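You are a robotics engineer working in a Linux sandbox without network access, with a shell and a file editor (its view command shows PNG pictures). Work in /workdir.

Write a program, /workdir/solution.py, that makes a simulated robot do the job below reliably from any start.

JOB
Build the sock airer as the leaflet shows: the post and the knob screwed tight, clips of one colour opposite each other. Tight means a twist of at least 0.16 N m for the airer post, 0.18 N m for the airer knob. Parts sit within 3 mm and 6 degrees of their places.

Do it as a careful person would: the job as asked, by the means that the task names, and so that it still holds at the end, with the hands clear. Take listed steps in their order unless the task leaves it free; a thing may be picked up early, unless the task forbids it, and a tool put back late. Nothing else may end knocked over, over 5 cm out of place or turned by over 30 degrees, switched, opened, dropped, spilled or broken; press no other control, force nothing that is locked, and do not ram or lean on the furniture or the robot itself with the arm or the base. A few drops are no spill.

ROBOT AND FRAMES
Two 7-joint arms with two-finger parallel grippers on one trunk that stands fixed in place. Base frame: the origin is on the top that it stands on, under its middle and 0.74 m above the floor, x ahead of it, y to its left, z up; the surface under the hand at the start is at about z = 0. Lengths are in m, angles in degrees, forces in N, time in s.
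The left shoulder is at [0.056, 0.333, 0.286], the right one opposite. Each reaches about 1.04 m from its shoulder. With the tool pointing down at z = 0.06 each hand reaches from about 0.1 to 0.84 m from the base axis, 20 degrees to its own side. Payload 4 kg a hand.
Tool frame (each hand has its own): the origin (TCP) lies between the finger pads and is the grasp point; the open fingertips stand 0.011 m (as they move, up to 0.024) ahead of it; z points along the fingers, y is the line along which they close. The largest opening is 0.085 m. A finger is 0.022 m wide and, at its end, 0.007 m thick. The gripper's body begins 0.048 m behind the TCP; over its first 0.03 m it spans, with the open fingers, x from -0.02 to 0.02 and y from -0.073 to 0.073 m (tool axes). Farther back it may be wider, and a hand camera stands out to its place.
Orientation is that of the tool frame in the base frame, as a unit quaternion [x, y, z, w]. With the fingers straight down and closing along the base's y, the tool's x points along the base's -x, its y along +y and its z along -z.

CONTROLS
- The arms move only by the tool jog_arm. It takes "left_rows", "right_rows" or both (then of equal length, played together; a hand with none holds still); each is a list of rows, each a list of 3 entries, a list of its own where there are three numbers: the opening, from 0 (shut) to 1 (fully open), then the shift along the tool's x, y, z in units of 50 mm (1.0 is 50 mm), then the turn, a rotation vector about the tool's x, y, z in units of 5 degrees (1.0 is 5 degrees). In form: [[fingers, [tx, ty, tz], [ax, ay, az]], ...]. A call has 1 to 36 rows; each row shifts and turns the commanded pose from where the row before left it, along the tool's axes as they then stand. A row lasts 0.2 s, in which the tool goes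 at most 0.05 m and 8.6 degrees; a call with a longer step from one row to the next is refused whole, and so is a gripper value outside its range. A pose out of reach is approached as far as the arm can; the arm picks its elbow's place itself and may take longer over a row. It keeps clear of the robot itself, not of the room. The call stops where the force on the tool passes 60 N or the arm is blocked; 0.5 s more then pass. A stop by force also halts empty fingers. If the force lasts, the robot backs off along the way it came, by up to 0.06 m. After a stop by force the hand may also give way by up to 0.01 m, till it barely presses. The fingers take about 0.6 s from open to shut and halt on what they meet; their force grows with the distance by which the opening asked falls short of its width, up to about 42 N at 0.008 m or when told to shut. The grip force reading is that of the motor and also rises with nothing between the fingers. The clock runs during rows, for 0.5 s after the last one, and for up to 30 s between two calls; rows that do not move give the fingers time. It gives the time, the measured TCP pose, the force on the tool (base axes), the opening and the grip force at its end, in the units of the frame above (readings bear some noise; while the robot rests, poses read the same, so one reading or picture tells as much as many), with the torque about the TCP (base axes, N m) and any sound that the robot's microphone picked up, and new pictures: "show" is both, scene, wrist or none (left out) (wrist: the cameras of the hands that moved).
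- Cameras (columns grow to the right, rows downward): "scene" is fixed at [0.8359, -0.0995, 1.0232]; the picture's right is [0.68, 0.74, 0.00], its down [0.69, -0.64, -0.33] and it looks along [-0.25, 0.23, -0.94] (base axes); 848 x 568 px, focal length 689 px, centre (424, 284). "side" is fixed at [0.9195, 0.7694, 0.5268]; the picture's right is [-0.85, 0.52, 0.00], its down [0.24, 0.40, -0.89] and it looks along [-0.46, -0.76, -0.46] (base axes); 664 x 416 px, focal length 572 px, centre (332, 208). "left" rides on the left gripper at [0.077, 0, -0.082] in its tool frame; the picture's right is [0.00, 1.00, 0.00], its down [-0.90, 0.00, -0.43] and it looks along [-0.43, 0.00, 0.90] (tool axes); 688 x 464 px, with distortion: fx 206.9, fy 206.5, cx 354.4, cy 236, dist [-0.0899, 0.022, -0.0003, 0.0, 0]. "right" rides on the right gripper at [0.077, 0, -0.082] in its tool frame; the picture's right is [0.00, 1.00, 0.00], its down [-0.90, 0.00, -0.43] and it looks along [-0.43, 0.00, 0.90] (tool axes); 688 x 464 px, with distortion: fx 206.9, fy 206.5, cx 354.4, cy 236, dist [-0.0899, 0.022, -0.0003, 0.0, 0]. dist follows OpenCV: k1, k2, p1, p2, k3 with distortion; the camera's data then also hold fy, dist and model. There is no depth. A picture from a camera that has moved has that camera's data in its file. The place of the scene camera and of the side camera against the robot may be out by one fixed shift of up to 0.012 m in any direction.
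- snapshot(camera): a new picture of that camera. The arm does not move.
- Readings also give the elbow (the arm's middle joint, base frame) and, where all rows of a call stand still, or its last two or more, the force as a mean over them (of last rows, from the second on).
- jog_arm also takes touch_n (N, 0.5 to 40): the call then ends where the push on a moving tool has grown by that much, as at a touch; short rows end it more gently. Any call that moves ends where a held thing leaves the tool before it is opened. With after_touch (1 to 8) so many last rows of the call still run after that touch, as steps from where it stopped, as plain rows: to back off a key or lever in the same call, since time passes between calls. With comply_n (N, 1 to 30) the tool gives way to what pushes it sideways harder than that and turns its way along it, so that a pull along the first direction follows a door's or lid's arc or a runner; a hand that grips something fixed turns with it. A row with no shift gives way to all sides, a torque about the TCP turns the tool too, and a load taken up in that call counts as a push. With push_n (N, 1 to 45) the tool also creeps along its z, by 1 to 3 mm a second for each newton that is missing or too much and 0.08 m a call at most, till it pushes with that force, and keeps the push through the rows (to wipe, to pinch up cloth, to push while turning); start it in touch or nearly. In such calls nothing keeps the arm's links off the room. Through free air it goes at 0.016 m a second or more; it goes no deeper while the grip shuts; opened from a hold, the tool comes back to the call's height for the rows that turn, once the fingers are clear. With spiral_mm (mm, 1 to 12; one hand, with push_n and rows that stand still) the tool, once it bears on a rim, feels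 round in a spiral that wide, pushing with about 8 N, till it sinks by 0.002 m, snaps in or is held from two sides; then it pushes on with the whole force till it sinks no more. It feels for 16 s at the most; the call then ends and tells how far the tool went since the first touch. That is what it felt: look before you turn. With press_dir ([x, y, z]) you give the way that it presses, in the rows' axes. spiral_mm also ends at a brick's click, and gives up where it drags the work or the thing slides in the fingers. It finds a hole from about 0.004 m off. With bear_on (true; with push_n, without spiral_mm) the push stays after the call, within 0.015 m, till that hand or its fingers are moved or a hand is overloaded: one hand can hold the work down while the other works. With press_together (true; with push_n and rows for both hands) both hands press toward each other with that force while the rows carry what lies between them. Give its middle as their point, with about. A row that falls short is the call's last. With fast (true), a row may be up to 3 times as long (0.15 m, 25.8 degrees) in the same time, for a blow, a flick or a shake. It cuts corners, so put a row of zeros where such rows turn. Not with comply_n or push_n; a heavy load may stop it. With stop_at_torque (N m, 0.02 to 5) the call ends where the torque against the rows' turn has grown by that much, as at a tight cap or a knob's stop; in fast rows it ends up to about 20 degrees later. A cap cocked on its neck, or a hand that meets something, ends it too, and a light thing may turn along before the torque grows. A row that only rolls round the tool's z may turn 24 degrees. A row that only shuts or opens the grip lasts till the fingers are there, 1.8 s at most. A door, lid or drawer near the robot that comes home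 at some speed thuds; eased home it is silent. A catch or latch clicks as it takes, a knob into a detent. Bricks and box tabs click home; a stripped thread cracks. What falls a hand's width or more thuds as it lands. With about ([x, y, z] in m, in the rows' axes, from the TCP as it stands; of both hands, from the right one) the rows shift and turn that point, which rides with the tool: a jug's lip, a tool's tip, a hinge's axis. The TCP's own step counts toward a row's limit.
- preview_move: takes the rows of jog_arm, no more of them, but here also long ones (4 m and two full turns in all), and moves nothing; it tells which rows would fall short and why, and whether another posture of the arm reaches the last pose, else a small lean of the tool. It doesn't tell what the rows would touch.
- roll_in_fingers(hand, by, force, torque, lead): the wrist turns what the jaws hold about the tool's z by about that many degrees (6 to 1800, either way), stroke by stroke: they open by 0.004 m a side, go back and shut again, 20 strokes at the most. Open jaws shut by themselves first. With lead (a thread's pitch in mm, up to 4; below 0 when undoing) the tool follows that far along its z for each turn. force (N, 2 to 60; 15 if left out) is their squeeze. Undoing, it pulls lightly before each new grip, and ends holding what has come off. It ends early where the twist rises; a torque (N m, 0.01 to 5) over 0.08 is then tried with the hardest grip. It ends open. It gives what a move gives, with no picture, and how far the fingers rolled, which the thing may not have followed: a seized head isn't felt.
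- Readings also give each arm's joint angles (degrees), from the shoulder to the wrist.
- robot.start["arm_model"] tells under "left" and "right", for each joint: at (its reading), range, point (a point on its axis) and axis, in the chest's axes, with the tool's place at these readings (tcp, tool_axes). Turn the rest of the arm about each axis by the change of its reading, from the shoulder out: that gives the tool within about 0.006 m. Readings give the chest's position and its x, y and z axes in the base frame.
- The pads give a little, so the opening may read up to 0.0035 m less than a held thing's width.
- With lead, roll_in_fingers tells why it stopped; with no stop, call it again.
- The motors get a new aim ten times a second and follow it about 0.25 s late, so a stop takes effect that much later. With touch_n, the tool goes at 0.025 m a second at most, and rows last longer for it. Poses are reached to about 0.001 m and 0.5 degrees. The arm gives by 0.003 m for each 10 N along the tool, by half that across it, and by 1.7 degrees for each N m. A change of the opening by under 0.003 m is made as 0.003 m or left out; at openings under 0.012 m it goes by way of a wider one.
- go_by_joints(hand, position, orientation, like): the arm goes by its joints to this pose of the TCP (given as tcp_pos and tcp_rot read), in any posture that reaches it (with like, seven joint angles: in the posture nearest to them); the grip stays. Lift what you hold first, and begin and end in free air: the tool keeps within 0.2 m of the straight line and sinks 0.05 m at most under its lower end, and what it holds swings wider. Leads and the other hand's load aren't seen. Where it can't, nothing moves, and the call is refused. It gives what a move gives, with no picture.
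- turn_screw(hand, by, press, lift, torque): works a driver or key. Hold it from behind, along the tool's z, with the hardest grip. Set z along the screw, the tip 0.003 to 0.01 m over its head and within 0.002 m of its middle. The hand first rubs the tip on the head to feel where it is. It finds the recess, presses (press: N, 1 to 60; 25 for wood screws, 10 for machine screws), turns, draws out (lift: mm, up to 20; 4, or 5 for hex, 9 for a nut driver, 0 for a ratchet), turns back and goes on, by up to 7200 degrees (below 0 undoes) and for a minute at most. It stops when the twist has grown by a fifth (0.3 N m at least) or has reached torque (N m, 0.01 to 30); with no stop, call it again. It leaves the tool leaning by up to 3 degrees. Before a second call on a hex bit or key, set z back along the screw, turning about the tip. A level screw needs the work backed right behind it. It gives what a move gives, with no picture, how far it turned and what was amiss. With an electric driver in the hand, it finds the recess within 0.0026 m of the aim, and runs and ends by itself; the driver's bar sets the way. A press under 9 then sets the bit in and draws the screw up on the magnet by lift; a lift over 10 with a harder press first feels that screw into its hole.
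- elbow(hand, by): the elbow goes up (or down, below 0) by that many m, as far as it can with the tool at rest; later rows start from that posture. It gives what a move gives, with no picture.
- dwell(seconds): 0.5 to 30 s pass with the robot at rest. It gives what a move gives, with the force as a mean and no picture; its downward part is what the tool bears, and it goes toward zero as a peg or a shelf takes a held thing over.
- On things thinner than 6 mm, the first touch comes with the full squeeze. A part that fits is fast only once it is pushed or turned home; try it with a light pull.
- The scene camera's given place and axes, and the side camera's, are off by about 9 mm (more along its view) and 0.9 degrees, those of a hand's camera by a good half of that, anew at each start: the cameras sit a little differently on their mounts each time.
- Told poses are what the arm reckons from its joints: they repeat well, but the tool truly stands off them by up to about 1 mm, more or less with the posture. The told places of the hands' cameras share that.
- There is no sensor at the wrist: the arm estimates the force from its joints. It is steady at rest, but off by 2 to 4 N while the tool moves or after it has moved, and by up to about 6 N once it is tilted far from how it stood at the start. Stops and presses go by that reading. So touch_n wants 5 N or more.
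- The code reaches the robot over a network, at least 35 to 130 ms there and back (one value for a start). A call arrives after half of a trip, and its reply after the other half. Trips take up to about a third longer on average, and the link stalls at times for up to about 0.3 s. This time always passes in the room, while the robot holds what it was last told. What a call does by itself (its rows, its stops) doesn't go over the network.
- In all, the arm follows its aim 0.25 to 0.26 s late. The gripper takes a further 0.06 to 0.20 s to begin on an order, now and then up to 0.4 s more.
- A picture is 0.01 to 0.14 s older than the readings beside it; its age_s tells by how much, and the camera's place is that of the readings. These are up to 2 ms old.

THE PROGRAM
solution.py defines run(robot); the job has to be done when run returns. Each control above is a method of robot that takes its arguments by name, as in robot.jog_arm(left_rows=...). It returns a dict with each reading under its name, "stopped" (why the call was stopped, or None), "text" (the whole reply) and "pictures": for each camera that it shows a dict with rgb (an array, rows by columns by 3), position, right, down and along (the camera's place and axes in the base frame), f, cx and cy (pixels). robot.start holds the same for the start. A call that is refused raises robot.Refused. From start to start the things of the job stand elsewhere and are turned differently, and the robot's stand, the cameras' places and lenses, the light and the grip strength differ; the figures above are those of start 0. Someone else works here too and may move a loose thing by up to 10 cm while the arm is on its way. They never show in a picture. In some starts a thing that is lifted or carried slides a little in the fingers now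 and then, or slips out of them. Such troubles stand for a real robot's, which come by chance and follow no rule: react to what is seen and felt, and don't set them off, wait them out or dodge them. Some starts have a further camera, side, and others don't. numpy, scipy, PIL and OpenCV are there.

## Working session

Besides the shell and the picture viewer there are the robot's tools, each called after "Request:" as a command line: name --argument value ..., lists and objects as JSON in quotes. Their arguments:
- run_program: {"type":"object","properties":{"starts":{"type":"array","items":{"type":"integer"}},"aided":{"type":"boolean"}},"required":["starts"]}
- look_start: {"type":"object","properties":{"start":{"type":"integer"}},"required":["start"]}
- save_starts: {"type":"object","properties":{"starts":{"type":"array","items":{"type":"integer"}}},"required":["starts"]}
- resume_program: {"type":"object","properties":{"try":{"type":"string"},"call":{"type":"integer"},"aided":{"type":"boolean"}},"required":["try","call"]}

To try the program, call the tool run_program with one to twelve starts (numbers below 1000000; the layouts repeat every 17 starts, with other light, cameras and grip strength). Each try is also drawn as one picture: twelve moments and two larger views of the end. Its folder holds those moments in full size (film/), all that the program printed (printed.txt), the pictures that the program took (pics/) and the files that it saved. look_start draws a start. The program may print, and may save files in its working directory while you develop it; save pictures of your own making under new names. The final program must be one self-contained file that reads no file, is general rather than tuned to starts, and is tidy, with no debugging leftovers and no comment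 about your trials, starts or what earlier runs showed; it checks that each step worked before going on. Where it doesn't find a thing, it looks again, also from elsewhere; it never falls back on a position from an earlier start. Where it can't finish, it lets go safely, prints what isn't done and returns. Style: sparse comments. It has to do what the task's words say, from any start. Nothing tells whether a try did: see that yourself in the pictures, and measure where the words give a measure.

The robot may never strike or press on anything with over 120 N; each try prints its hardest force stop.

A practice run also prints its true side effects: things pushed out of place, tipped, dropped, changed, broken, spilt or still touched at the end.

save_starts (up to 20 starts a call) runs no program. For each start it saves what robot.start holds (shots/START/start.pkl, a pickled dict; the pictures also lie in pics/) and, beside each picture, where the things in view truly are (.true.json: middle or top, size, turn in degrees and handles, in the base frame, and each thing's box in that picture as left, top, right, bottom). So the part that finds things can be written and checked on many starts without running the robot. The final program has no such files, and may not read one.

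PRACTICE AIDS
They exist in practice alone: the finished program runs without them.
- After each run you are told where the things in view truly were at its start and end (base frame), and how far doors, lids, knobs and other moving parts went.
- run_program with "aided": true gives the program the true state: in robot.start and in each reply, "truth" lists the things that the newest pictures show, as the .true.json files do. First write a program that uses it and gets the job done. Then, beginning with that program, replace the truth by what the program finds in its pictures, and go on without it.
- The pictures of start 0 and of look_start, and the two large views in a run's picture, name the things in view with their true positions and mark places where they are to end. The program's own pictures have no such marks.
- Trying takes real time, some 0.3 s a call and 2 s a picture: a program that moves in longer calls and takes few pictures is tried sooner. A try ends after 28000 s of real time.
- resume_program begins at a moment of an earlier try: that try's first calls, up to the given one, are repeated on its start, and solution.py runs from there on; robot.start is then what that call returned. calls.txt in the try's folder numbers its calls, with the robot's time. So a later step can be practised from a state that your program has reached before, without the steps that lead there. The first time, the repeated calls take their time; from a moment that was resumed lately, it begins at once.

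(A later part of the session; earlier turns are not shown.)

View /workdir/runs/054_start501/film.png

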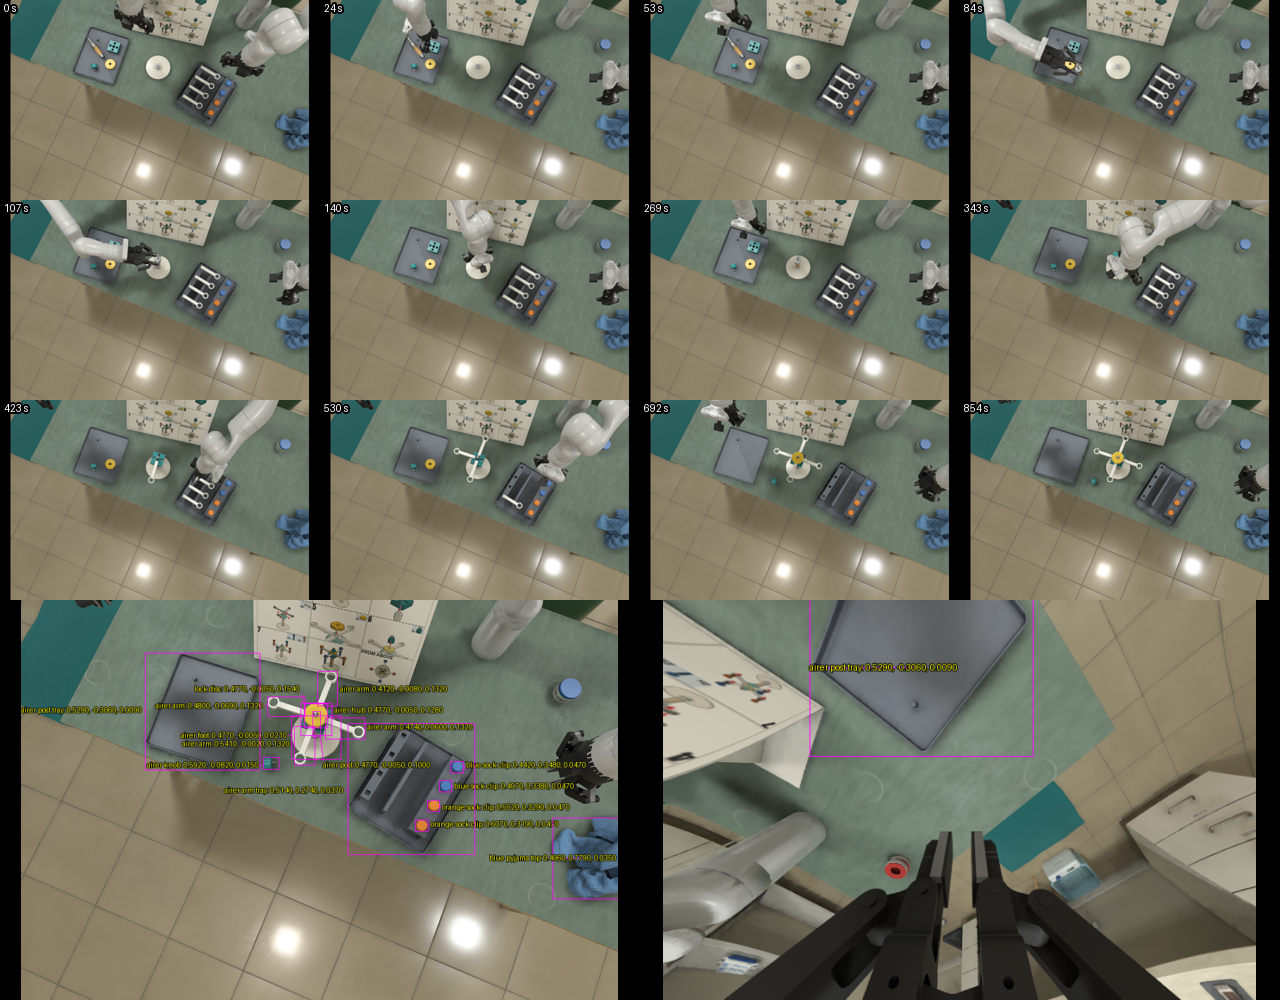

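```bash
cd /workdir && sed -n 1,480p solution.py
```

```text
"""Builds the sock airer. Lengths are in mm, angles in degrees, poses are 4x4 matrices."""
import itertools
from contextlib import suppress
from functools import partial

import cv2
import numpy as np
from scipy.spatial.transform import Rotation

inv = np.linalg.inv
norm = np.linalg.norm


class Trouble(Exception):
    """A step did not work out."""


# ---------------------------------------------------------------- geometry

def frame(at, axes=np.eye(3)):
    pose = np.eye(4)
    pose[:3, :3], pose[:3, 3] = axes, at
    return pose


def shift(x=0.0, y=0.0, z=0.0):
    return frame((x, y, z))


def twist(six):
    return frame(six[:3], Rotation.from_rotvec(np.radians(six[3:])).as_matrix())


def untwist(pose):
    return np.r_[pose[:3, 3], np.degrees(Rotation.from_matrix(pose[:3, :3]).as_rotvec())]


def yaw(angle):
    return twist([0, 0, 0, 0, 0, angle])


def pitch(angle):
    return twist([0, 0, 0, 0, angle, 0])


def place(xy, z, heading=0.0):
    return frame((xy[0], xy[1], z)) @ yaw(heading)


def carry(pose, points):
    return np.asarray(points) @ pose[:3, :3].T + pose[:3, 3]


def bearing(vector):
    return np.degrees(np.arctan2(vector[1], vector[0]))


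def wrap(angle, period=360):
    return (angle + period / 2) % period - period / 2


def tilt(pose):
    return np.degrees(np.arccos(np.clip(pose[2, 2], -1, 1)))


def pointing(at, heading, lean=0.0):
    """Tool pose with the fingers down; the camera trails the heading and a lean raises it."""
    return frame(at) @ yaw(heading) @ pitch(180 + lean)


# ---------------------------------------------------------------- shapes

class Shape:
    """The edges and the bulk of a thing, in its own frame."""

    def __init__(self):
        self.fixed, self.lathes, self.boxes = [np.zeros((0, 6))], [], []

    def line(self, start, end, step=2.0):
        start, run = np.array(start, float), np.subtract(end, start)
        count = max(2, int(norm(run) / step))
        along = np.linspace(1.5, norm(run) - 1.5, count)[:, None] / norm(run)
        self.fixed.append(np.c_[start + along * run, np.tile(run / norm(run), (count, 1))])
        return self

    def loop(self, corners):
        for start, end in zip(corners, corners[1:] + corners[:1]):
            self.line(start, end)
        return self

    def square(self, x, y, z, half):
        return self.loop([(x + a * half, y + b * half, z) for a, b in ((1, 1), (-1, 1), (-1, -1), (1, -1))])

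    @staticmethod
    def circle(radius, z, x=0.0):
        turn = np.linspace(0, 2 * np.pi, int(np.clip(4 * radius, 20, 140)), endpoint=False)
        c, s = np.cos(turn), np.sin(turn)
        return np.c_[x + radius * c, radius * s, z + 0 * c, -s, c, 0 * c]

    def ring(self, radius, z, x=0.0):
        self.fixed.append(self.circle(radius, z, x))
        return self

    def join(self, other, pose):
        """Takes over the fixed edges of another shape."""
        for rows in other.fixed:
            self.fixed.append(np.c_[carry(pose, rows[:, :3]), rows[:, 3:] @ pose[:3, :3].T])
        return self

    def lathe(self, *profile, x=0.0):
        """A round body, given as (radius, z) from the bottom up; its outline counts as edges."""
        self.lathes.append((np.array(profile, float), x))
        return self

    def box(self, low, high):
        self.boxes.append((np.array(low, float), np.array(high, float)))
        return self

    def crown(self, radius):
        """Points round the top of the round body."""
        return self.circle(radius, self.lathes[0][0][-1, 1])[:, :3]

    def outline(self, eye):
        for profile, x in self.lathes:
            off = eye[:2] - (x, 0)
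            closed = np.r_[[(0, profile[0, 1])], profile, [(0, profile[-1, 1])]]
            steps = np.diff(closed, axis=0)
            for (radius, z), before, after in zip(profile, steps, steps[1:]):
                rim = self.circle(radius, z, x)
                outward = np.c_[rim[:, 4], -rim[:, 3]] @ off - radius
                facing = [dz * outward - dr * (eye[2] - z) > 0 for dr, dz in (before, after)]
                yield rim[facing[0] != facing[1]]
                if after[1] > 3.5:
                    slope = after[0] / after[1]
                    rise = np.arange(1.5, after[1] - 1, 2.0)
                    r = radius + slope * rise
                    cosine = (r + slope * (eye[2] - z - rise)) / max(norm(off), 1e-6)
                    r, rise, cosine = (v[np.abs(cosine) < 0.98] for v in (r, rise, cosine))
                    for side in (-1, 1):
                        turn = np.arctan2(off[1], off[0]) + side * np.arccos(cosine)
                        c, s = np.cos(turn), np.sin(turn)
                        yield np.c_[x + r * c, r * s, z + rise, slope * c, slope * s, 1 + 0 * c]

    def edges(self, eye):
        """Points and directions of the edges, as far as the eye's place decides on them."""
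        rows = np.concatenate(self.fixed + list(self.outline(eye)))
        return rows[:, :3], rows[:, 3:]

    def contains(self, points, skin=0.25):
        inside = np.zeros(points.shape[:-1], bool)
        for low, high in self.boxes:
            inside |= ((points > low + skin) & (points < high - skin)).all(-1)
        for profile, x in self.lathes:
            limit = np.minimum(*(np.interp(points[..., 2] + dz, profile[:, 1], profile[:, 0], 0, 0)
                                 for dz in (-skin, skin)))
            inside |= np.hypot(points[..., 0] - x, points[..., 1]) < limit - skin
        return inside


def finger_reach(gap):
    """How far the fingertips stand ahead of the TCP."""
    return np.sqrt(57.15 ** 2 - (gap / 2 - 5.6) ** 2) - 32.8


def gripper_shape(gap):
    shape, tip, half = Shape(), finger_reach(gap), gap / 2
    for low, high in ((half - 0.5, half + 9), (-half - 9, -half + 0.5)):
        shape.box((-12, low, -60), (12, high, tip + 0.5))
    for low, high in ((half + 6, half + 17), (-half - 17, -half - 6)):
        shape.box((-10, low, -60), (10, high, tip - 15))
    for low, high in ((half + 1, half + 40), (-half - 40, -half - 1)):
        shape.box((-20, low, -60), (20, high, tip - 42))
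    return shape.box((-22, -75, -130), (22, 75, -47))


# ---------------------------------------------------------------- seeing

TABLE_COLOUR = np.array([100, 120, 108], np.float32)
COLOURS = {  # hue, saturation and value, once the table is balanced to TABLE_COLOUR
    'teal': ((168, 0.33, 25), (196, 1, 999)),
    'yellow': ((46, 0.42, 80), (68, 1, 999)),
    'wood': ((28, 0.30, 70), (46, 0.70, 999)),
    'white': ((0, 0, 158), (360, 0.2, 999)),
    'grey': ((172, 0.06, 35), (250, 0.45, 150)),
}
TINTS = {'orange': (1, 0, -1), 'blue': (-1, 0, 1)}  # what is left of the caps' colours even in glare
AREA = np.array([(300, -640), (720, 640)])
CELL = 1.5
JOINT_DOUBT = [0.05, 0.05, 0.05, 0.05, 0.2, 0.2, 0.05]


def camera_pose(picture):
    axes = np.array([picture['right'], picture['down'], picture['along']]).T
    return frame(1000 * np.array(picture['position']), Rotation.from_matrix(axes).as_matrix())


class View:
    """One picture of a hand camera."""

    def __init__(self, picture, hand):
        self.told, self.joints, self.tool_at = camera_pose(picture), hand.joints, hand.pose_at
        self.allow_for(hand.errors)
        self.depth_doubt = 0 if hand.errors.any() else 15
        self.tool = self.pose @ inv(hand.bracket @ twist(hand.errors[:6]))
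        self.screens = [(gripper_shape(hand.gap), self.tool)]
        self.focal = np.array([picture['f'], picture.get('fy', picture['f'])])
        self.centre = np.array([picture['cx'], picture['cy']])
        self.lens = np.array(picture.get('dist', np.zeros(5)), float)
        self.rgb = picture['rgb'].astype(np.float32)
        top = cv2.blur(self.plan(0), (3, 3))[30:220:2, ::2]
        lit = top[top.min(2) > 35]
        if len(lit) > 200:
            green = np.log(lit) @ (-1, 2, -1)
            table = lit[np.abs(green - np.sort(green)[int(0.85 * len(lit))]) < 0.07]
            self.rgb *= TABLE_COLOUR / np.median(table, axis=0)
        glare = np.clip((picture['rgb'].astype(np.float32) - 240) / 12, 0, 1)
        self.rgb += glare * (self.rgb.max(2, keepdims=True) - self.rgb)
        smooth = cv2.GaussianBlur(self.rgb, (0, 0), 0.6)
        self.dv, self.du = np.gradient(smooth, axis=(0, 1))
        uu, vv, uv = ((a * b).mean(2) for a, b in ((self.du, self.du), (self.dv, self.dv), (self.du, self.dv)))
        size = np.sqrt(uu + vv) + 1e-3
        self.grain = cv2.GaussianBlur(np.dstack([uu - vv, 2 * uv]) / (size * (size + 7))[..., None], (0, 0), 0.7)

    def allow_for(self, errors):
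        """errors: how the camera is off on its mount (six numbers), then how the joints' readings are (seven)."""
        arm = self.tool_at(self.joints + errors[6:]) @ inv(self.tool_at(self.joints))
        self.pose = arm @ self.told @ twist(errors[:6])

    def pixels(self, points):
        seen = (np.asarray(points) - self.pose[:3, 3]) @ self.pose[:3, :3]
        flat = np.clip(seen[..., :2] / np.maximum(seen[..., 2:], 1.0), -9, 9)
        x, y = flat[..., 0], flat[..., 1]
        k1, k2, p1, p2, k3 = self.lens
        r = x * x + y * y
        gain = 1 + r * (k1 + r * (k2 + r * k3))
        bent = [x * gain + 2 * p1 * x * y + p2 * (r + 2 * x * x), y * gain + p1 * (r + 2 * y * y) + 2 * p2 * x * y]
        return np.stack(bent, -1) * self.focal + self.centre

    def sample(self, image, pixels):
        pixels = np.clip(pixels, -9, 9999).astype(np.float32)
        return cv2.remap(image, pixels[..., 0], pixels[..., 1], cv2.INTER_CUBIC)

    def plan(self, z):
        """The work area at height z, as seen from above."""
        x, y = np.meshgrid(*(np.arange(low, high, CELL) for low, high in AREA.T), indexing='ij')
        return self.sample(self.rgb, self.pixels(np.dstack([x, y, z + 0 * x])))

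    @staticmethod
    def coloured(rgb, colour):
        if colour in TINTS:
            return rgb @ TINTS[colour] > 26
        return cv2.inRange(cv2.cvtColor(np.maximum(rgb, 0), cv2.COLOR_RGB2HSV), *COLOURS[colour])

    def share(self, colour, points):
        """How many of these points show this colour, from 0 to 1."""
        return np.mean(self.coloured(self.sample(self.rgb, self.pixels(points)[None]), colour) > 0)

    def blobs(self, colour, z, least, most):
        """Outlines of the patches of this colour and size (mm2) at height z, largest first."""
        mask = self.coloured(cv2.GaussianBlur(self.plan(z), (0, 0), 0.8), colour)
        mask = cv2.morphologyEx(mask, cv2.MORPH_OPEN, np.ones((2, 2), np.uint8))
        found = cv2.findContours(mask, cv2.RETR_EXTERNAL, cv2.CHAIN_APPROX_NONE)[0]
        found = [c for c in found if least < cv2.contourArea(c) * CELL ** 2 < most]
        found = [AREA[0] + CELL * c[:, 0, ::-1] for c in sorted(found, key=cv2.contourArea, reverse=True)]
        return [outline for outline in found if self.overlooks(outline.mean(0), z)]

    def overlooks(self, xy, z):
        return norm(xy - self.pose[:2, 3]) < 1.1 * (self.pose[2, 3] - z)

    def visible(self, points, things):
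        eye = self.pose[:3, 3]
        ray = eye - points
        length = norm(ray, axis=1)[:, None]
        way = np.minimum(np.r_[0.7, 1.4, 2.2, 3:20:1.3, 20:300:3.0] / length, 1)
        path = points[:, None] + way[..., None] * ray[:, None]
        pixels = self.pixels(points)
        clear = ((pixels > 6) & (pixels < np.array(self.rgb.shape[1::-1]) - 7)).all(1)
        for shape, pose in self.screens + things:
            clear &= ~shape.contains(carry(inv(pose), path)).any(1)
        return clear

    def edges(self, shape, pose, among):
        """The visible edge points of a shape, and the directions of the edges there."""
        points, along = shape.edges(carry(inv(pose), self.pose[:3, 3]))
        points, along = carry(pose, points), along @ pose[:3, :3].T
        keep = self.visible(points, [(shape, pose), *among])
        return points[keep], along[keep]

    def normals(self, points, along):
        normal = (self.pixels(points + 0.1 * along) - self.pixels(points))[..., ::-1] * (1, -1)
        return normal / (norm(normal, axis=-1, keepdims=True) + 1e-9)

    def trace(self, points, normal, reach):
        """Where the picture's edges lie near these points, their weight, and their bright side."""
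        offsets = np.arange(-reach - 1.5, reach + 1.6, 0.25)
        base = self.pixels(points)
        slope = 0
        for aside in (-0.8, 0, 0.8):
            line = (base + aside * normal[:, ::-1] * (1, -1))[:, None] + offsets[:, None] * normal[:, None]
            slope += (self.sample(self.du, line) * normal[:, :1, None]
                      + self.sample(self.dv, line) * normal[:, 1:, None]) / 3
        size = np.sqrt((slope ** 2).mean(2))
        peaks = (size >= np.roll(size, 1, 1)) & (size >= np.roll(size, -1, 1)) & (np.abs(offsets) <= reach)
        merit = size * peaks * np.exp(-(offsets / reach) ** 2)
        best, rows = merit.argmax(1), np.arange(len(points))
        height = size[rows, best] * (merit.max(1) > 0)
        crest = np.maximum(size - 0.7 * height[:, None], 0) * (np.abs(offsets - offsets[best, None]) < 1.3) + 1e-9
        found = base + ((crest @ offsets) / crest.sum(1))[:, None] * normal
        return found, np.where(height > 2, height / (height + 6), 0), np.sign(slope[rows, best].sum(1))


def oblong(outline):
    """Middle, heading of the long side, length and width of the box round an outline."""
    middle, sides, angle = cv2.minAreaRect(outline.astype(np.float32))
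    return np.array(middle), angle + 90 * (sides[0] < sides[1]), max(sides), min(sides)


def search(shape, pose, views, span, about, among=()):
    """The pose within +-span, along and round the axes of about, whose edges the views show best."""
    seen = []
    for view in views:
        points, along = view.edges(shape, pose, among)
        every = 1 + len(points) // 130
        if len(points):
            seen.append((view, carry(inv(about), points[::every]), along[::every] @ about[:3, :3]))
    if not seen or not np.any(span):
        return pose
    sweep = np.zeros(6)
    for (view, local, _), axis in itertools.product(seen, np.flatnonzero(span)):
        moved = view.pixels(carry(about @ twist(np.eye(6)[axis]), local)) - view.pixels(carry(about, local))
        sweep[axis] = max(sweep[axis], np.median(norm(moved, axis=1)) * span[axis])
    stride = 1.4
    while np.prod(2 * np.ceil(sweep / stride) + 1) > 20000:
        stride *= 1.1
    steps = [np.linspace(-s, s, 2 * n + 1) for s, n in zip(span, np.ceil(sweep / stride).astype(int))]
    every_shift, found = np.array(list(itertools.product(*steps[:3]))), []
    for shifts, *turn in itertools.product(np.array_split(every_shift, 1 + len(every_shift) // 2000), *steps[3:]):
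        turned, grid = about @ twist([0, 0, 0, *turn]), np.c_[shifts, np.tile(turn, (len(shifts), 1))]
        score = -0.02 * ((grid / np.maximum(span, 1e-9)) ** 2).sum(1)
        for view, local, along in seen:
            points = carry(turned, local)
            u, v = view.normals(points, along @ turned[:3, :3].T).T
            grain = view.sample(view.grain, view.pixels(points + (shifts @ about[:3, :3].T)[:, None]))
            score += (grain * np.c_[u * u - v * v, 2 * u * v]).sum((1, 2)) / sum(len(s[1]) for s in seen)
        found.append((score.max(), grid[score.argmax()]))
    return about @ twist(max(found, key=lambda item: item[0])[1]) @ inv(about) @ pose


def fit(shape, pose, views, sigma, span=np.zeros(6), about=None, among=(), errors=None):
    """Fits a shape's edges to the views; gives its pose and the share of the edges that are there.

    sigma is how far the pose may be off along and round the axes of about (the shape's own if left out).
    The errors of the camera and the arm, if given, are fitted as well, in place.
    """
    about = pose if about is None else about
    sigma, origin = np.array(sigma, float), inv(about) @ pose
    free = np.flatnonzero(sigma)
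    six = untwist(inv(about) @ search(shape, pose, views, np.array(span, float), about, among) @ inv(origin))
    state = np.r_[six[free], 0, [] if errors is None else errors]
    spread = np.r_[sigma[free], 0.3, [] if errors is None else [6] * 3 + [0.6] * 3 + JOINT_DOUBT]

    def unpack(state):
        six[free] = state[:len(free)]
        if errors is not None:
            errors[:] = state[-len(errors):]
            for view in views:
                view.allow_for(errors)
        return about @ twist(six) @ origin

    def misses(state):
        pose = unpack(state)
        return np.concatenate([((view.pixels(carry(pose, local)) - found) * normal).sum(1) - state[len(free)] * side
                               for view, local, normal, found, side in traced])

    for reach in (3.5, 2.5, 1.5, 1.25):
        pose, traced, weights = unpack(state), [], []
        for view in views:
            points, along = view.edges(shape, pose, among)
            if len(points):
                normal = view.normals(points, along)
                found, weight, side = view.trace(points, normal, reach)
                traced.append((view, carry(inv(pose), points), normal, found, side))
                weights.append(weight)
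        if sum(map(len, weights)) < 12:
            return pose, 0.0
        weights, miss = np.concatenate(weights), misses(state)
        slopes = np.array([(misses(state + 0.01 * unit) - miss) / 0.01 for unit in np.eye(len(state))])
        step = np.zeros(len(state))
        for _ in range(8):
            stray = 4 * (miss + step @ slopes) / reach
            trust = 500 * len(traced) / len(miss) * weights ** 2 / (1 + stray ** 2) ** 1.5
            step = -np.linalg.solve((slopes * trust) @ slopes.T + np.diag(spread ** -2),
                                    slopes @ (trust * miss) + state / spread ** 2)
        state = state + step
    return unpack(state), float(np.mean((weights > 0) & (np.abs(misses(state)) < 0.7)))


# ---------------------------------------------------------------- the parts, z up from their bottom

FLOOR, RIM, RACK = 4, 17, 74
BOSS, STUD_TOP, COLLAR, ARM_TOP, DISC_TOP, POST_TOP, KNOB_TOP = 28, 42, 118, 148, 158, 172, 197  # once built
SOCKET, EYE = 18, 85

FOOT_PROFILE = [(62, 0), (64, 2), (64, 11.5), (61, 14.5), (14, 16.5), (14, BOSS)]
POST_PROFILE = [(10.5, 0), (11, 0.5), (11, 68.2), (14.8, 68.2), (14.8, 88.5), (13.5, 90), (6, 90), (6, 126.7),
                (4.7, 128), (3.7, 128), (3.7, 144)]
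CAP_PROFILE = [(12.9, 66), (13, 75.7), (11, 78)]

FOOT = Shape().lathe(*FOOT_PROFILE, (4.7, BOSS), (4.7, STUD_TOP)).ring(14, BOSS)
POST = Shape().lathe(*POST_PROFILE).ring(11, 18)
HUB = Shape().box((-28, -28, 0), (28, 28, 20)).square(0, 0, 20, 28).square(0, 0, 20, 6.3)
ARM = Shape().box((-6, -6.5, 18), (74, 6.5, 28)).box((-5, -5, 0), (5, 5, 18)).lathe((14, 18), (14, 28), x=EYE)
ARM.ring(9.5, 28, EYE).line((-6, -6.5, 28), (-6, 6.5, 28))
DISC = Shape().lathe((26.8, 0), (26.8, 8.8), (26, 10)).ring(6.25, 10)
KNOB = Shape().lathe((14.5, 0), (15.1, 2.5), (14.9, 19), (13.1, 21)).ring(13.1, 21)
CAP = Shape().lathe(*CAP_PROFILE)
RAIL = Shape()  # the stretch of the rack on both sides of a clip
CLIP = Shape().lathe(*CAP_PROFILE).ring(10.8, 78.2).box((-3.2, -4.8, 1.7), (3.2, 4.8, 50))
CLIP.loop([(3.2, 4.8, 1.7), (-3.2, 4.8, 1.7), (-3.2, -4.8, 1.7), (3.2, -4.8, 1.7)])
for side in (-1, 1):
    HUB.square(SOCKET * side, 0, 20, 5.3).square(0, SOCKET * side, 20, 5.3)
    ARM.line((-6, 6.5 * side, 28), (72, 6.5 * side, 28))
    for y in (-4.8, 4.8):
        CLIP.line((3.2 * side, y, 1.7), (6.4 * side, y, 45), 4.0)
    RAIL.line((-70, 21.7 * side, 66), (70, 21.7 * side, 66)).ring(10, 66, 56 * side).ring(10.8, 78.2, 56 * side)
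ARM_SEATS = [yaw(-90 * number) @ shift(SOCKET, 0, ARM_TOP - 28) for number in range(4)]


def cross_of(arm_seats):
    """The lock disc and the arms under it, as one shape that stands on the table."""
    shape = Shape().lathe((26.8, ARM_TOP), (26.8, DISC_TOP - 1.2), (26, DISC_TOP))
    for seat in arm_seats:
        shape.join(ARM, seat)
    return shape


# ---------------------------------------------------------------- moving

CLEAR = 235  # TCP height at which empty fingers pass over everything
FULL_GAP, PALM = 85, 48
ANY_HEADING = range(0, 360, 15)
WRIST, REACH = 310, 708  # from the TCP back to the wrist; from the shoulder to the wrist
HOME = np.array([0, 15, 0, 85, 0, 80, 0])  # joint angles with room to all sides
BULK = [(0, 0, 0), (0, 50, -60), (0, -50, -60), (77, 0, -82), (-20, 0, -160), (50, 25, -160), (50, -25, -160)]
SKIN, MARGIN = 25, 20  # the hand ends so far beyond the points of its bulk, and likes so much room round it


def heading_of(tool):
    return bearing(tool[:2, 1]) - 90


def raised(pose, height):
    return shift(z=max(0, height - pose[2, 3])) @ pose


def ahead(tool, distance, aside=0):
    """The tool pose moved level, along and across its heading."""
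    return frame(carry(yaw(heading_of(tool)), (distance, aside, 0))) @ tool


def viewpoint(point, distance, heading, lead=0.12):
    """The tool pose whose camera is this far above a point; lead is the slope of the line of sight."""
    return pointing(point, heading) @ shift(-77 + lead * distance, 0, 82 - distance)


class Hand:
    """One arm with its gripper and camera."""

    def __init__(self, robot, side):
        self.robot, self.side = robot, side
        self.errors, self.skew, self.opening = np.zeros(13), np.eye(4), 1.0
        self.load, self.held, self.width, self.source = None, np.eye(4), 0.0, None
        self.read(robot.start)
        self.bracket = inv(self.pose) @ camera_pose(robot.start['pictures'][side])
        self.model, self.chest = robot.start['arm_model'][side], 1000 * np.array(robot.start['chest position'])
        self.shoulder = self.chest + 1000 * np.array(self.model['point'][1])
        self.roll_sign = -np.sign(np.dot(self.model['axis'][6], self.model['tool_axes'][2]))

    def read(self, reply):
        def get(name):
```

```bash
cd /workdir && sed -n 480,960p solution.py
```

```text
        def get(name):
            return np.array(reply[f'{self.side}_{name}'], float)

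        self.aim = self.pose = frame(1000 * get('tcp_pos'), Rotation.from_quat(get('tcp_rot')).as_matrix()) @ self.skew
        self.gap, self.joints = 1000 * get('width'), get('joint angles')
        self.elbow = 1000 * get('elbow')[2]
        self.force, self.torque, self.stopped = get('force'), get('torque'), reply['stopped']

    def call(self, control, **arguments):
        try:
            self.read(getattr(self.robot, control)(**arguments))
        except self.robot.Refused as refusal:
            raise Trouble(f'{control} was refused: {refusal}') from refusal

    def rest(self):
        self.call('dwell', seconds=0.6)

    def play(self, poses, **options):
        """Goes through the poses, one a row. True if nothing stopped the hand."""
        for start in range(0, len(poses), 36):
            rows, aim = [], self.aim
            for pose in poses[start:start + 36]:
                step = untwist(self.skew @ inv(aim) @ pose @ inv(self.skew))
                rows.append([self.opening, (step[:3] / 50).tolist(), (step[3:] / 5).tolist()])
                aim = pose
            self.call('jog_arm', **{f'{self.side}_rows': rows}, **options)
            if self.load and self.gap < self.width - 5:
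                raise Trouble(f'the part has left the {self.side} hand')
            if self.stopped:
                return False
            if self.is_at(aim, 3):
                self.aim = aim
        return True

    def outward(self, point):
        return bearing(np.subtract(point[:2], self.shoulder[:2]))

    def wrist_roll(self, tool):
        """About where the last joint stands at this pose."""
        return wrap(180 + self.roll_sign * (heading_of(tool) - self.outward(tool[:3, 3])))

    def overreach(self, tool):
        wrist = carry(tool, (0, 0, -WRIST)) - self.shoulder
        return max(0, norm(wrist[:2]) - np.sqrt(max(0, REACH ** 2 - wrist[2] ** 2)))

    def within_reach(self, tool):
        return frame(carry(yaw(self.outward(tool[:3, 3])), (-self.overreach(tool), 0, 0))) @ tool

    def path(self, goal, stride):
        start = self.aim
        turn = wrap(heading_of(goal) - heading_of(start))
        both = self.joints[4] + self.joints[6]
        roll = both + wrap(self.wrist_roll(start) - both) - np.clip(self.joints[4], -35, 35)
        roll += self.roll_sign * (turn - wrap(self.outward(goal[:3, 3]) - self.outward(start[:3, 3])))
        if abs(roll) > 185 and abs(turn) > 12:
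            turn -= 360 * self.roll_sign * np.sign(roll)
        rest = untwist(inv(yaw(turn) @ start) @ goal)[3:]
        run = goal[:3, 3] - start[:3, 3]
        count = int(max(1, np.ceil(norm(run) / stride), np.ceil((abs(turn) + norm(rest)) / 8.3)))
        return [frame(start[:3, 3] + part * run, (yaw(part * turn) @ start @ twist([0, 0, 0, *part * rest]))[:3, :3])
                for part in np.arange(1, count + 1) / count]

    def is_at(self, goal, slack):
        off = untwist(inv(goal) @ self.pose)
        return norm(off[:3]) < slack and norm(off[3:]) < 0.6 * slack

    def glide(self, goal, stride, slack):
        if not self.play([self.within_reach(pose) for pose in self.path(goal, stride) + [goal]]):
            raise Trouble(f'the {self.side} hand was stopped: {self.stopped}')
        return self.is_at(self.within_reach(goal), slack)

    def move(self, goal, stride=38):
        """A straight move through free air."""
        for _ in range(3):
            if self.glide(goal, stride, 2.8):
                return
            self.aim = self.pose
        raise Trouble(f'the {self.side} hand does not get where it should')

    def rise(self, height, stride=38):
        if self.pose[2, 3] < height - 2:
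            self.move(raised(self.aim, height), stride)

    def travel(self, goal, height=CLEAR):
        """Up to a safe height, across, and down to the goal."""
        self.rise(height)
        above = raised(goal, max(height, self.aim[2, 3]))
        twisted = (self.joints[5] < 0 or abs(self.joints[4]) > 100) and norm(above[:2, 3] - self.aim[:2, 3]) > 120
        if (twisted and not self.load) or not self.glide(above, 38, 12) or (self.joints[5] < 0 and tilt(above) > 170):
            self.go_home()
            self.move(raised(goal, max(height, CLEAR) + 40))
        if self.elbow < 470:
            self.call('elbow', hand=self.side, by=0.1)
        if not self.is_at(goal, 2.5):
            self.move(goal)

    def above(self, tool):
        """From where to feel the way down to a pose; up to there, the camera stays above the rack."""
        return shift(z=max(28, RACK + 40 - (tool @ self.bracket)[2, 3])) @ tool

    def pose_at(self, joints):
        pose = frame(self.chest)
        for point, axis, turn in zip(self.model['point'], self.model['axis'], joints - self.model['at']):
            pivot = frame(1000 * np.array(point))
            pose = pose @ pivot @ twist([0, 0, 0, *turn * np.array(axis)]) @ inv(pivot)
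        return pose @ frame(1000 * np.array(self.model['tcp']), np.transpose(self.model['tool_axes']))

    def go_home(self):
        """Straightens a twisted arm, in short hops by its joints."""
        self.glide(raised(self.pose, CLEAR + 40), 38, 12)
        start, hops = self.joints, int(np.abs(HOME - self.joints).max() // 45) + 1
        for like in np.linspace(start, HOME, hops + 1)[1:]:
            goal = raised(self.pose_at(like), CLEAR + 70)
            with suppress(Trouble):
                self.call('go_by_joints', hand=self.side, position=(goal[:3, 3] / 1000).tolist(),
                          orientation=Rotation.from_matrix(goal[:3, :3]).as_quat().tolist(), like=like.tolist())

    def feel(self, goal, stride, push=6):
        """Moves gently toward the goal. True if it got there without touching anything."""
        return self.play(self.path(goal, stride), touch_n=push)

    def set_gap(self, gap):
        self.opening = float(np.clip(gap / FULL_GAP, 0, 1))
        self.play([self.aim] * 2)

    def withdraw(self):
        self.aim = self.pose
        self.move(shift(z=25) @ self.aim, 10)

    def let_go(self, slack):
        self.load = None
        self.set_gap(self.gap + slack)
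        self.withdraw()

    def get_clear(self):
        """Rises after a mishap, with the part if the fingers still have it."""
        self.rest()
        if self.gap < self.width - 5:
            self.load = None
        if not self.load and self.opening == 0:
            self.set_gap(self.gap + 12)
        if self.pose[2, 3] < CLEAR - 5:
            self.glide(shift(z=25) @ self.pose, 10, 3)
            if not self.glide(raised(self.pose, CLEAR), 38, 12):
                self.go_home()

    def put_back(self):
        if self.load:
            self.travel(shift(z=70) @ self.source, CLEAR + 70)
            self.feel(self.source, 2)
            self.let_go(10)

    def snap(self):
        """Takes a picture; from then on the tool's pose is reckoned from the camera's."""
        self.rest()
        view = View(self.robot.snapshot(camera=self.side)['pictures'][self.side], self)
        self.skew = self.skew @ inv(self.pose) @ view.tool
        self.aim = self.pose = view.tool
        return view

    def easy_heading(self, point, headings=ANY_HEADING):
        """Of these headings, the nearest one that leaves the wrist room to turn."""
        def effort(heading):
            roll = self.wrist_roll(pointing((*point[:2], 0), heading))
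            return abs(roll - self.wrist_roll(self.pose)) + 9 * max(0, abs(roll) - 105)

        return min(headings, key=effort)

    def look(self, point, distance, heading=None, lead=0.12):
        self.travel(viewpoint(point, distance, self.easy_heading(point) if heading is None else heading, lead))
        return self.snap()

    def park(self):
        spot = (450, np.sign(self.shoulder[1]) * 490, 280)
        if norm(self.pose[:3, 3] - spot) > 10:
            self.travel(pointing(spot, self.easy_heading(spot)), 280)


# ---------------------------------------------------------------- finding

SLIDING = (6, 6, 0.5, 0, 0, 0)
TURNING = (6, 6, 0.5, 0, 0, 6)


def best(found, least):
    """The poses among (pose, support) that are supported well enough, the best first."""
    return [pose for pose, support in sorted(found, key=lambda item: -item[1]) if support > least]


def lying(pose):
    return tilt(pose) > 45


def trays(view):
    return [cv2.boxPoints(cv2.minAreaRect(blob.astype(np.float32))) for blob in view.blobs('grey', 15, 25000, 90000)]


def floor_at(view, xy):
    return FLOOR * any(cv2.pointPolygonTest(tray, tuple(map(float, xy[:2])), False) > 0 for tray in trays(view))


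def spot_upright(view, shape, colour, level, areas, z=None, among=(), turn=0):
    """Upright parts at height z or on the floor, whose colour shows best so far above their bottom."""
    found = []
    for blob in view.blobs(colour, level + (FLOOR if z is None else z), *areas)[:6]:
        middle = oblong(blob)[0]
        guess = place(middle, floor_at(view, middle) if z is None else z)
        found.append(fit(shape, guess, [view], (9, 9, 1 + view.depth_doubt, 0, 0, turn),
                         (14, 14, view.depth_doubt, 0, 0, turn), among=among))
    return best(found, 0.5)


def spot_foot(view):
    return spot_upright(view, FOOT, 'white', 12, (6000, 17000), 0)


def spot_hub(view):
    return spot_upright(view, HUB, 'teal', 20, (1300, 7000), turn=45)


def spot_disc(view):
    return spot_upright(view, DISC, 'yellow', 10, (1200, 3800))


def refit_flat(view, shape, pose, turn=0):
    """A flat part lies on the floor, unless it has fallen with one side onto a rim."""
    found, least = fit(shape, pose, [view], (6, 6, 0.5, 0, 0, turn), (5, 5, 0, 0, 0, turn)), 0.85
    for rise, side in itertools.product((5, 11), range(0, 360, 45)) if found[1] < 0.7 else ():
        guess = shift(z=rise) @ pose @ yaw(side) @ pitch(12) @ yaw(-side)
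        tipped = fit(shape, guess, [view], (6, 6, 6, 9, 9, turn), (7, 7, 4, 0, 0, turn))
        if tipped[1] > least:
            found, least = tipped, tipped[1]
    return found


def refit_post(view, pose, span=5):
    if not lying(pose):
        return fit(POST, pose, [view], (9, 9, 2, 0, 0, 0), (2 * span, 2 * span, 0, 0, 0, 0))
    about = place(carry(pose, (0, 0, 60)), pose[2, 3], bearing(pose[:2, 2]))
    return fit(POST, pose, [view], (9, 9, 0.5, 0, 1, 9), (1.5 * span, span, 0, 0, 0, 1.5 * span), about)


def refit_askew(views, heading):
    """A post that has fallen may rest with one end on a rim or on another part."""
    found = [(None, 0)]
    for z, slope, flip in itertools.product((17, 30, 43), range(-15, 46, 15), (0, 180)):
        for blob in views[-1].blobs('wood', z, 300, 3500)[:1]:
            about = place(oblong(blob)[0], z, heading + flip)
            guess = about @ pitch(90 - slope) @ shift(z=-43)
            found.append(fit(POST, guess, views, (9, 9, 9, 0, 9, 9), (9, 4, 7, 0, 8, 8), about))
    return max(found, key=lambda item: item[1])


def spot_post(view):
    guesses = []
    for blob in view.blobs('wood', 19, 500, 3500)[:3]:
        middle, heading = oblong(blob)[:2]
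        guesses += [place(middle, floor_at(view, middle) + 13.3, heading + flip) @ pitch(87) @ shift(z=-43)
                    for flip in (0, 180)]
    guesses += [place(oblong(blob)[0], FLOOR) for blob in view.blobs('wood', FLOOR + 43, 80, 2500)[:3]]
    return best([refit_post(view, guess, 7) for guess in guesses], 0.5)


def spot_knob(view, among):
    """From above the knob is round if it stands; if it lies, it is oblong with the shiny loop beside it."""
    found = []
    beside = np.dstack(np.meshgrid(np.arange(15, 27), np.arange(-7, 8), [0]))
    for blob in view.blobs('teal', 22, 450, 1200):
        middle, heading, length, width = oblong(blob)
        if width < 19 or length > 48 or not view.visible(np.array([(*middle, 22)]), among)[0]:
            continue
        floor = floor_at(view, middle)
        if width > 27:
            found.append(place(middle, floor))
        else:
            sides = [place(middle, floor + 15, heading + turn) for turn in (90, -90)]
            side = max(sides, key=lambda side: view.sample(view.rgb, view.pixels(carry(side, beside))).mean(2).std())
            found.append(side @ pitch(90) @ shift(z=-10.5))
    return found


def refit_knob(view, pose):
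    if not lying(pose):
        return fit(KNOB, pose, [view], SLIDING, (3, 3, 0, 0, 0, 0))
    return fit(KNOB, pose, [view], TURNING, (2, 2, 0, 0, 0, 6), frame(carry(pose, (0, 0, 10))))


def loop_heading(view, axis):
    """The heading of the bare wire loop on the knob, seen from straight above."""
    turn, radius = np.meshgrid(np.radians(np.arange(0, 360, 6)), np.arange(3, 9.5))
    points = np.dstack([axis[0] + radius * np.cos(turn), axis[1] + radius * np.sin(turn), KNOB_TOP - 3 + 0 * turn])
    saturation = cv2.cvtColor(np.maximum(view.sample(view.rgb, view.pixels(points)), 0), cv2.COLOR_RGB2HSV)[..., 1]
    return np.angle(-(saturation * np.exp(2j * turn)).sum(), deg=True) / 2


def spot_arms(view, among):
    found = []
    for blob in view.blobs('white', RACK + 10, 700, 3200)[:8]:
        middle, heading, length, _ = oblong(blob)
        if 85 < length < 130:
            guesses = [place(middle, RACK - 18, heading + flip) @ shift(-46.5) for flip in (0, 180)]
            found.append(max((fit(ARM, guess, [view], TURNING, (9, 6, 0, 0, 0, 9), guess @ shift(46.5), among)
                              for guess in guesses), key=lambda item: item[1]))
    return best(found, 0.66)


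def spot_clips(view, colour, among):
    """In the grey rack, the caps stand out as discs of their tint."""
    radius = CELL * np.hypot(*np.mgrid[-14:15, -14:15])
    disc, ring = radius < 11, np.abs(radius - 17.5) < 2.5
    contrast = cv2.filter2D(view.plan(RACK + 9) @ TINTS[colour], -1, disc / disc.sum() - ring / ring.sum())
    found = [(place(AREA[0] + CELL * peak, RACK - 66), contrast[tuple(peak)])
             for peak in np.argwhere(contrast == cv2.dilate(contrast, np.ones((21, 21))))]
    return [pose for pose in best(found, 44)
            if view.overlooks(pose[:2, 3], RACK) and view.visible(carry(pose, CAP.crown(6)), among).mean() > 0.7
            and view.share(colour, carry(pose, CAP.crown(6))) > 0.7
            and view.share('grey', carry(pose, CAP.crown(19))) > 0.3]


def obstacles(view, own):
    """Points on the trays' rims and on the outlines of the parts other than the one at own."""
    points = [np.zeros((1, 2))]
    for corners in trays(view):
        corners += 3 * (corners.mean(0) - corners) / norm(corners[0] - corners.mean(0))
        points += [np.linspace(a, b, 100) for a, b in zip(corners, np.roll(corners, 1, 0))]
    for colour in ('teal', 'yellow', 'wood'):
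        points += [blob for blob in view.blobs(colour, 18, 200, 7000)
                   if cv2.pointPolygonTest(blob.astype(np.float32), tuple(map(float, own[:2])), True) < -3]
    return np.concatenate(points)


def room(tool, gap, points):
    """How far the fingers stay from the nearest of these points."""
    tips = place(carry(tool, (0, 0, finger_reach(gap) - 6)), 0, heading_of(tool))
    x, y = np.abs(carry(inv(tips), np.c_[points, 0 * points[:, 0]])[:, :2]).T
    return np.maximum(x - 13, np.abs(y - gap / 2 - 2) - 6).min()


# ---------------------------------------------------------------- the job

POST_TRAY, MIDDLE, ARM_TRAY = (510, -280), (490, 0), (510, 270)  # where to look first
CLIP_COLOURS = ('blue', 'orange', 'blue', 'orange')
ATTEMPTS = 8
SLANT = 15  # a lying part is taken at this lean, so that the hand stays above level when the part stands
FIRM = 0.28  # N m, with a margin over what counts as tight
PRESS = dict(push_n=20, bear_on=True)


def pinch(point, heading, width, lean=0.0):
    """The tool pose whose fingertips, shut to this width, end at the point."""
    return pointing(point, heading, lean) @ shift(z=-finger_reach(width))


def centred(held):
    """Closing pads push and turn a part till its axis lies midway between them."""
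    turn = Rotation.align_vectors([held[:3, 2] * (1, 0, 1)], [held[:3, 2]])[0].as_matrix()
    return frame(held[:3, 3] * (1, 0, 1), turn @ held[:3, :3])


def skews_of(arm_seats):
    return np.array([wrap(bearing(seat[:2, 0]), 90) for seat in arm_seats])


class Job:
    """Keeps track of the airer: its axis, the hub's heading, and the parts on it with their seats."""

    def __init__(self, robot):
        self.left, self.right = Hand(robot, 'left'), Hand(robot, 'right')
        self.axis, self.heading = np.array(MIDDLE, float), 0.0
        self.built = [(FOOT, np.eye(4))]
        self.mark, self.top = (FOOT, 0), RACK + 15
        self.cross, self.arm_seats, self.clamped = None, ARM_SEATS, False
        self.dice = np.random.default_rng(0)

    # ------------------------------------------------------------ looking

    def base(self):
        return place(self.axis, 0, self.heading)

    def standing(self, *left_out, base=None):
        """What is built so far, where it now stands."""
        base = self.base() if base is None else base
        return [(shape, base @ seat) for shape, seat in self.built if shape not in left_out]

    def crowding(self, tool):
        """How far the airer would reach into the margin round the hand, going down to this pose."""
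        points = np.concatenate([carry(pose, shape.edges(np.array([0, 0, 999]))[0]) for shape, pose in self.standing()])
        off = carry(tool, BULK)[:, None] - points
        return max(0, SKIN + MARGIN - norm(np.maximum(off, (-np.inf, -np.inf, 0)), axis=2).min())

    def make_way(self, hand):
        (self.left if hand is self.right else self.right).park()

    def find(self, hand, name, spot, near, z=0):
        """Looks for a thing where it belongs, then from other sides and round the airer."""
        self.make_way(hand)
        places = [near, *np.add(near, [(-50, 90), (-50, -90), (60, 0)]), *(self.axis + [(0, -110), (0, 110)])]
        for number, xy in enumerate(places):
            heading = hand.outward(xy) + 180 + (self.dice.uniform(-100, 100) if number else 0)
            view = hand.look((*xy, z), 317 - z, heading)
            poses = spot(view)
            if poses:
                return view, poses
        raise Trouble(f'{name} is nowhere to be seen')

    def close_look(self, hand, point, distance, headings=ANY_HEADING):
        if point[1] > 0:  # on this side the fingers have to stay above the rack
            distance = max(distance, RACK + 130 - point[2])
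        crowding = {heading: self.crowding(viewpoint(point, distance, heading)) for heading in headings}
        if min(crowding.values()) > MARGIN:
            raise Trouble('a part lies too close to the airer')
        free = [heading for heading in headings if crowding[heading] == min(crowding.values())]
        return hand.look(point, distance, hand.easy_heading(point, free))

    def locate(self, views, stages=4):
        """Finds the airer again by the part that shows its place best, searching ever more widely."""
        shape, z = self.mark
        left_out, turns = (ARM, DISC) if shape is self.cross else (shape,), shape in (HUB, self.cross)
        found, least = None, 0.5
        for far, span, turn in ((0, 0, 0), (0, 8, 10), (0, 8, 45), (120, 5, 10))[:stages]:
            guess = self.base() @ shift(z=z)
            guess = search(shape, guess, views, np.array([far, far, 0, 0, 0, 0]), guess)
            among = self.standing(*left_out, base=guess @ shift(z=-z))
            pose, support = fit(shape, guess, views, (span + 4, span + 4, 0.7, 0, 0, turns * (turn + 6)),
                                (span, span, 0, 0, 0, turns * turn), among=among)
            if support > least:
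                found, least = pose, support + 0.04
            if least > 0.8:
                break
        if found is None:
            raise Trouble('the airer is not where it was')
        self.axis, self.heading = found[:2, 3], bearing(found[:2, 0])

    def look_at_airer(self, hand, heading=None):
        self.make_way(hand)
        view = hand.look((*self.axis, 0), 325, heading, lead=0)
        self.locate([view])
        return view

    def refit(self, view, shape, seat):
        """How far above its seat a part is seen, how it leans, and the share of its edges that are there."""
        wanted, among = self.base() @ seat, self.standing(shape)
        pose, support = fit(shape, wanted, [view], (1, 1, 3, 1.5, 1.5, 5), (2, 2, 0, 0, 0, 8), among=among)
        return pose[2, 3] - wanted[2, 3], tilt(pose), support

    def sits(self, hand, shape, seat, colour):
        """Looks from two places whether a part is on its seat. The small ones are told by their colour."""
        self.make_way(hand)
        for aside in (70, -70) if shape is POST else (0, 70):  # from straight above, the bare foot looks like the post
            middle = carry(self.base(), seat[:3, 3] * (0.5, 0.5, 0)) + carry(yaw(heading_of(hand.pose)), (0, aside, 0))
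            view = hand.look(middle, 345, lead=0)
            view.screens.append((shape, self.base() @ seat))
            self.locate([view])
            view.screens.pop()
            rise, lean, support = self.refit(view, shape, seat)
            if colour:
                support = view.share(colour, carry(self.base() @ seat, shape.crown(8.5)))
            if support > 0.58 and abs(rise) < 8 and lean < 6:
                return True
        return False

    def calibrate(self, hand, hub, lowest):
        """Finds the errors of the hand's camera and arm from several views of the hub."""
        hand.errors[:] = 0
        views, seen, among = [], [], self.standing(HUB, FOOT)
        facing = hand.outward(hub[:3, 3]) + 180
        quarter = hand.easy_heading(hub[:3, 3], (facing - 90, facing + 90)) - facing
        for turn, higher, aside in ((1, 110, 0), (1, 0, 0), (0, 30, 100), (0, 30, -100), (-1, 0, 0), (-1, 110, 0)):
            hand.travel(ahead(pointing((*hub[:2, 3], lowest + higher), facing + turn * quarter), 0, aside), lowest)
            views.append(hand.snap())
            pose, support = fit(HUB, hub, views[-1:], (15, 15, 12, 0, 0, 5), (20, 20, 18, 0, 0, 0), among=among)
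            if support < 0.5:
                raise Trouble('the hub is not where it was')
            seen.append(pose[:3, 3] - hub[:3, 3])
        system = np.concatenate([np.c_[np.eye(3)[:, :2], -view.told[:3, :3]] for view in views])
        solution = np.linalg.lstsq(system, np.concatenate(seen), rcond=None)[0]
        hand.errors[:3] = solution[2:]
        if fit(HUB, shift(*solution[:2]) @ hub, views, (5, 5, 0.3, 0, 0, 5), among=among, errors=hand.errors)[1] < 0.72:
            raise Trouble('the views of the hub do not agree')

    def prepare_right(self):
```

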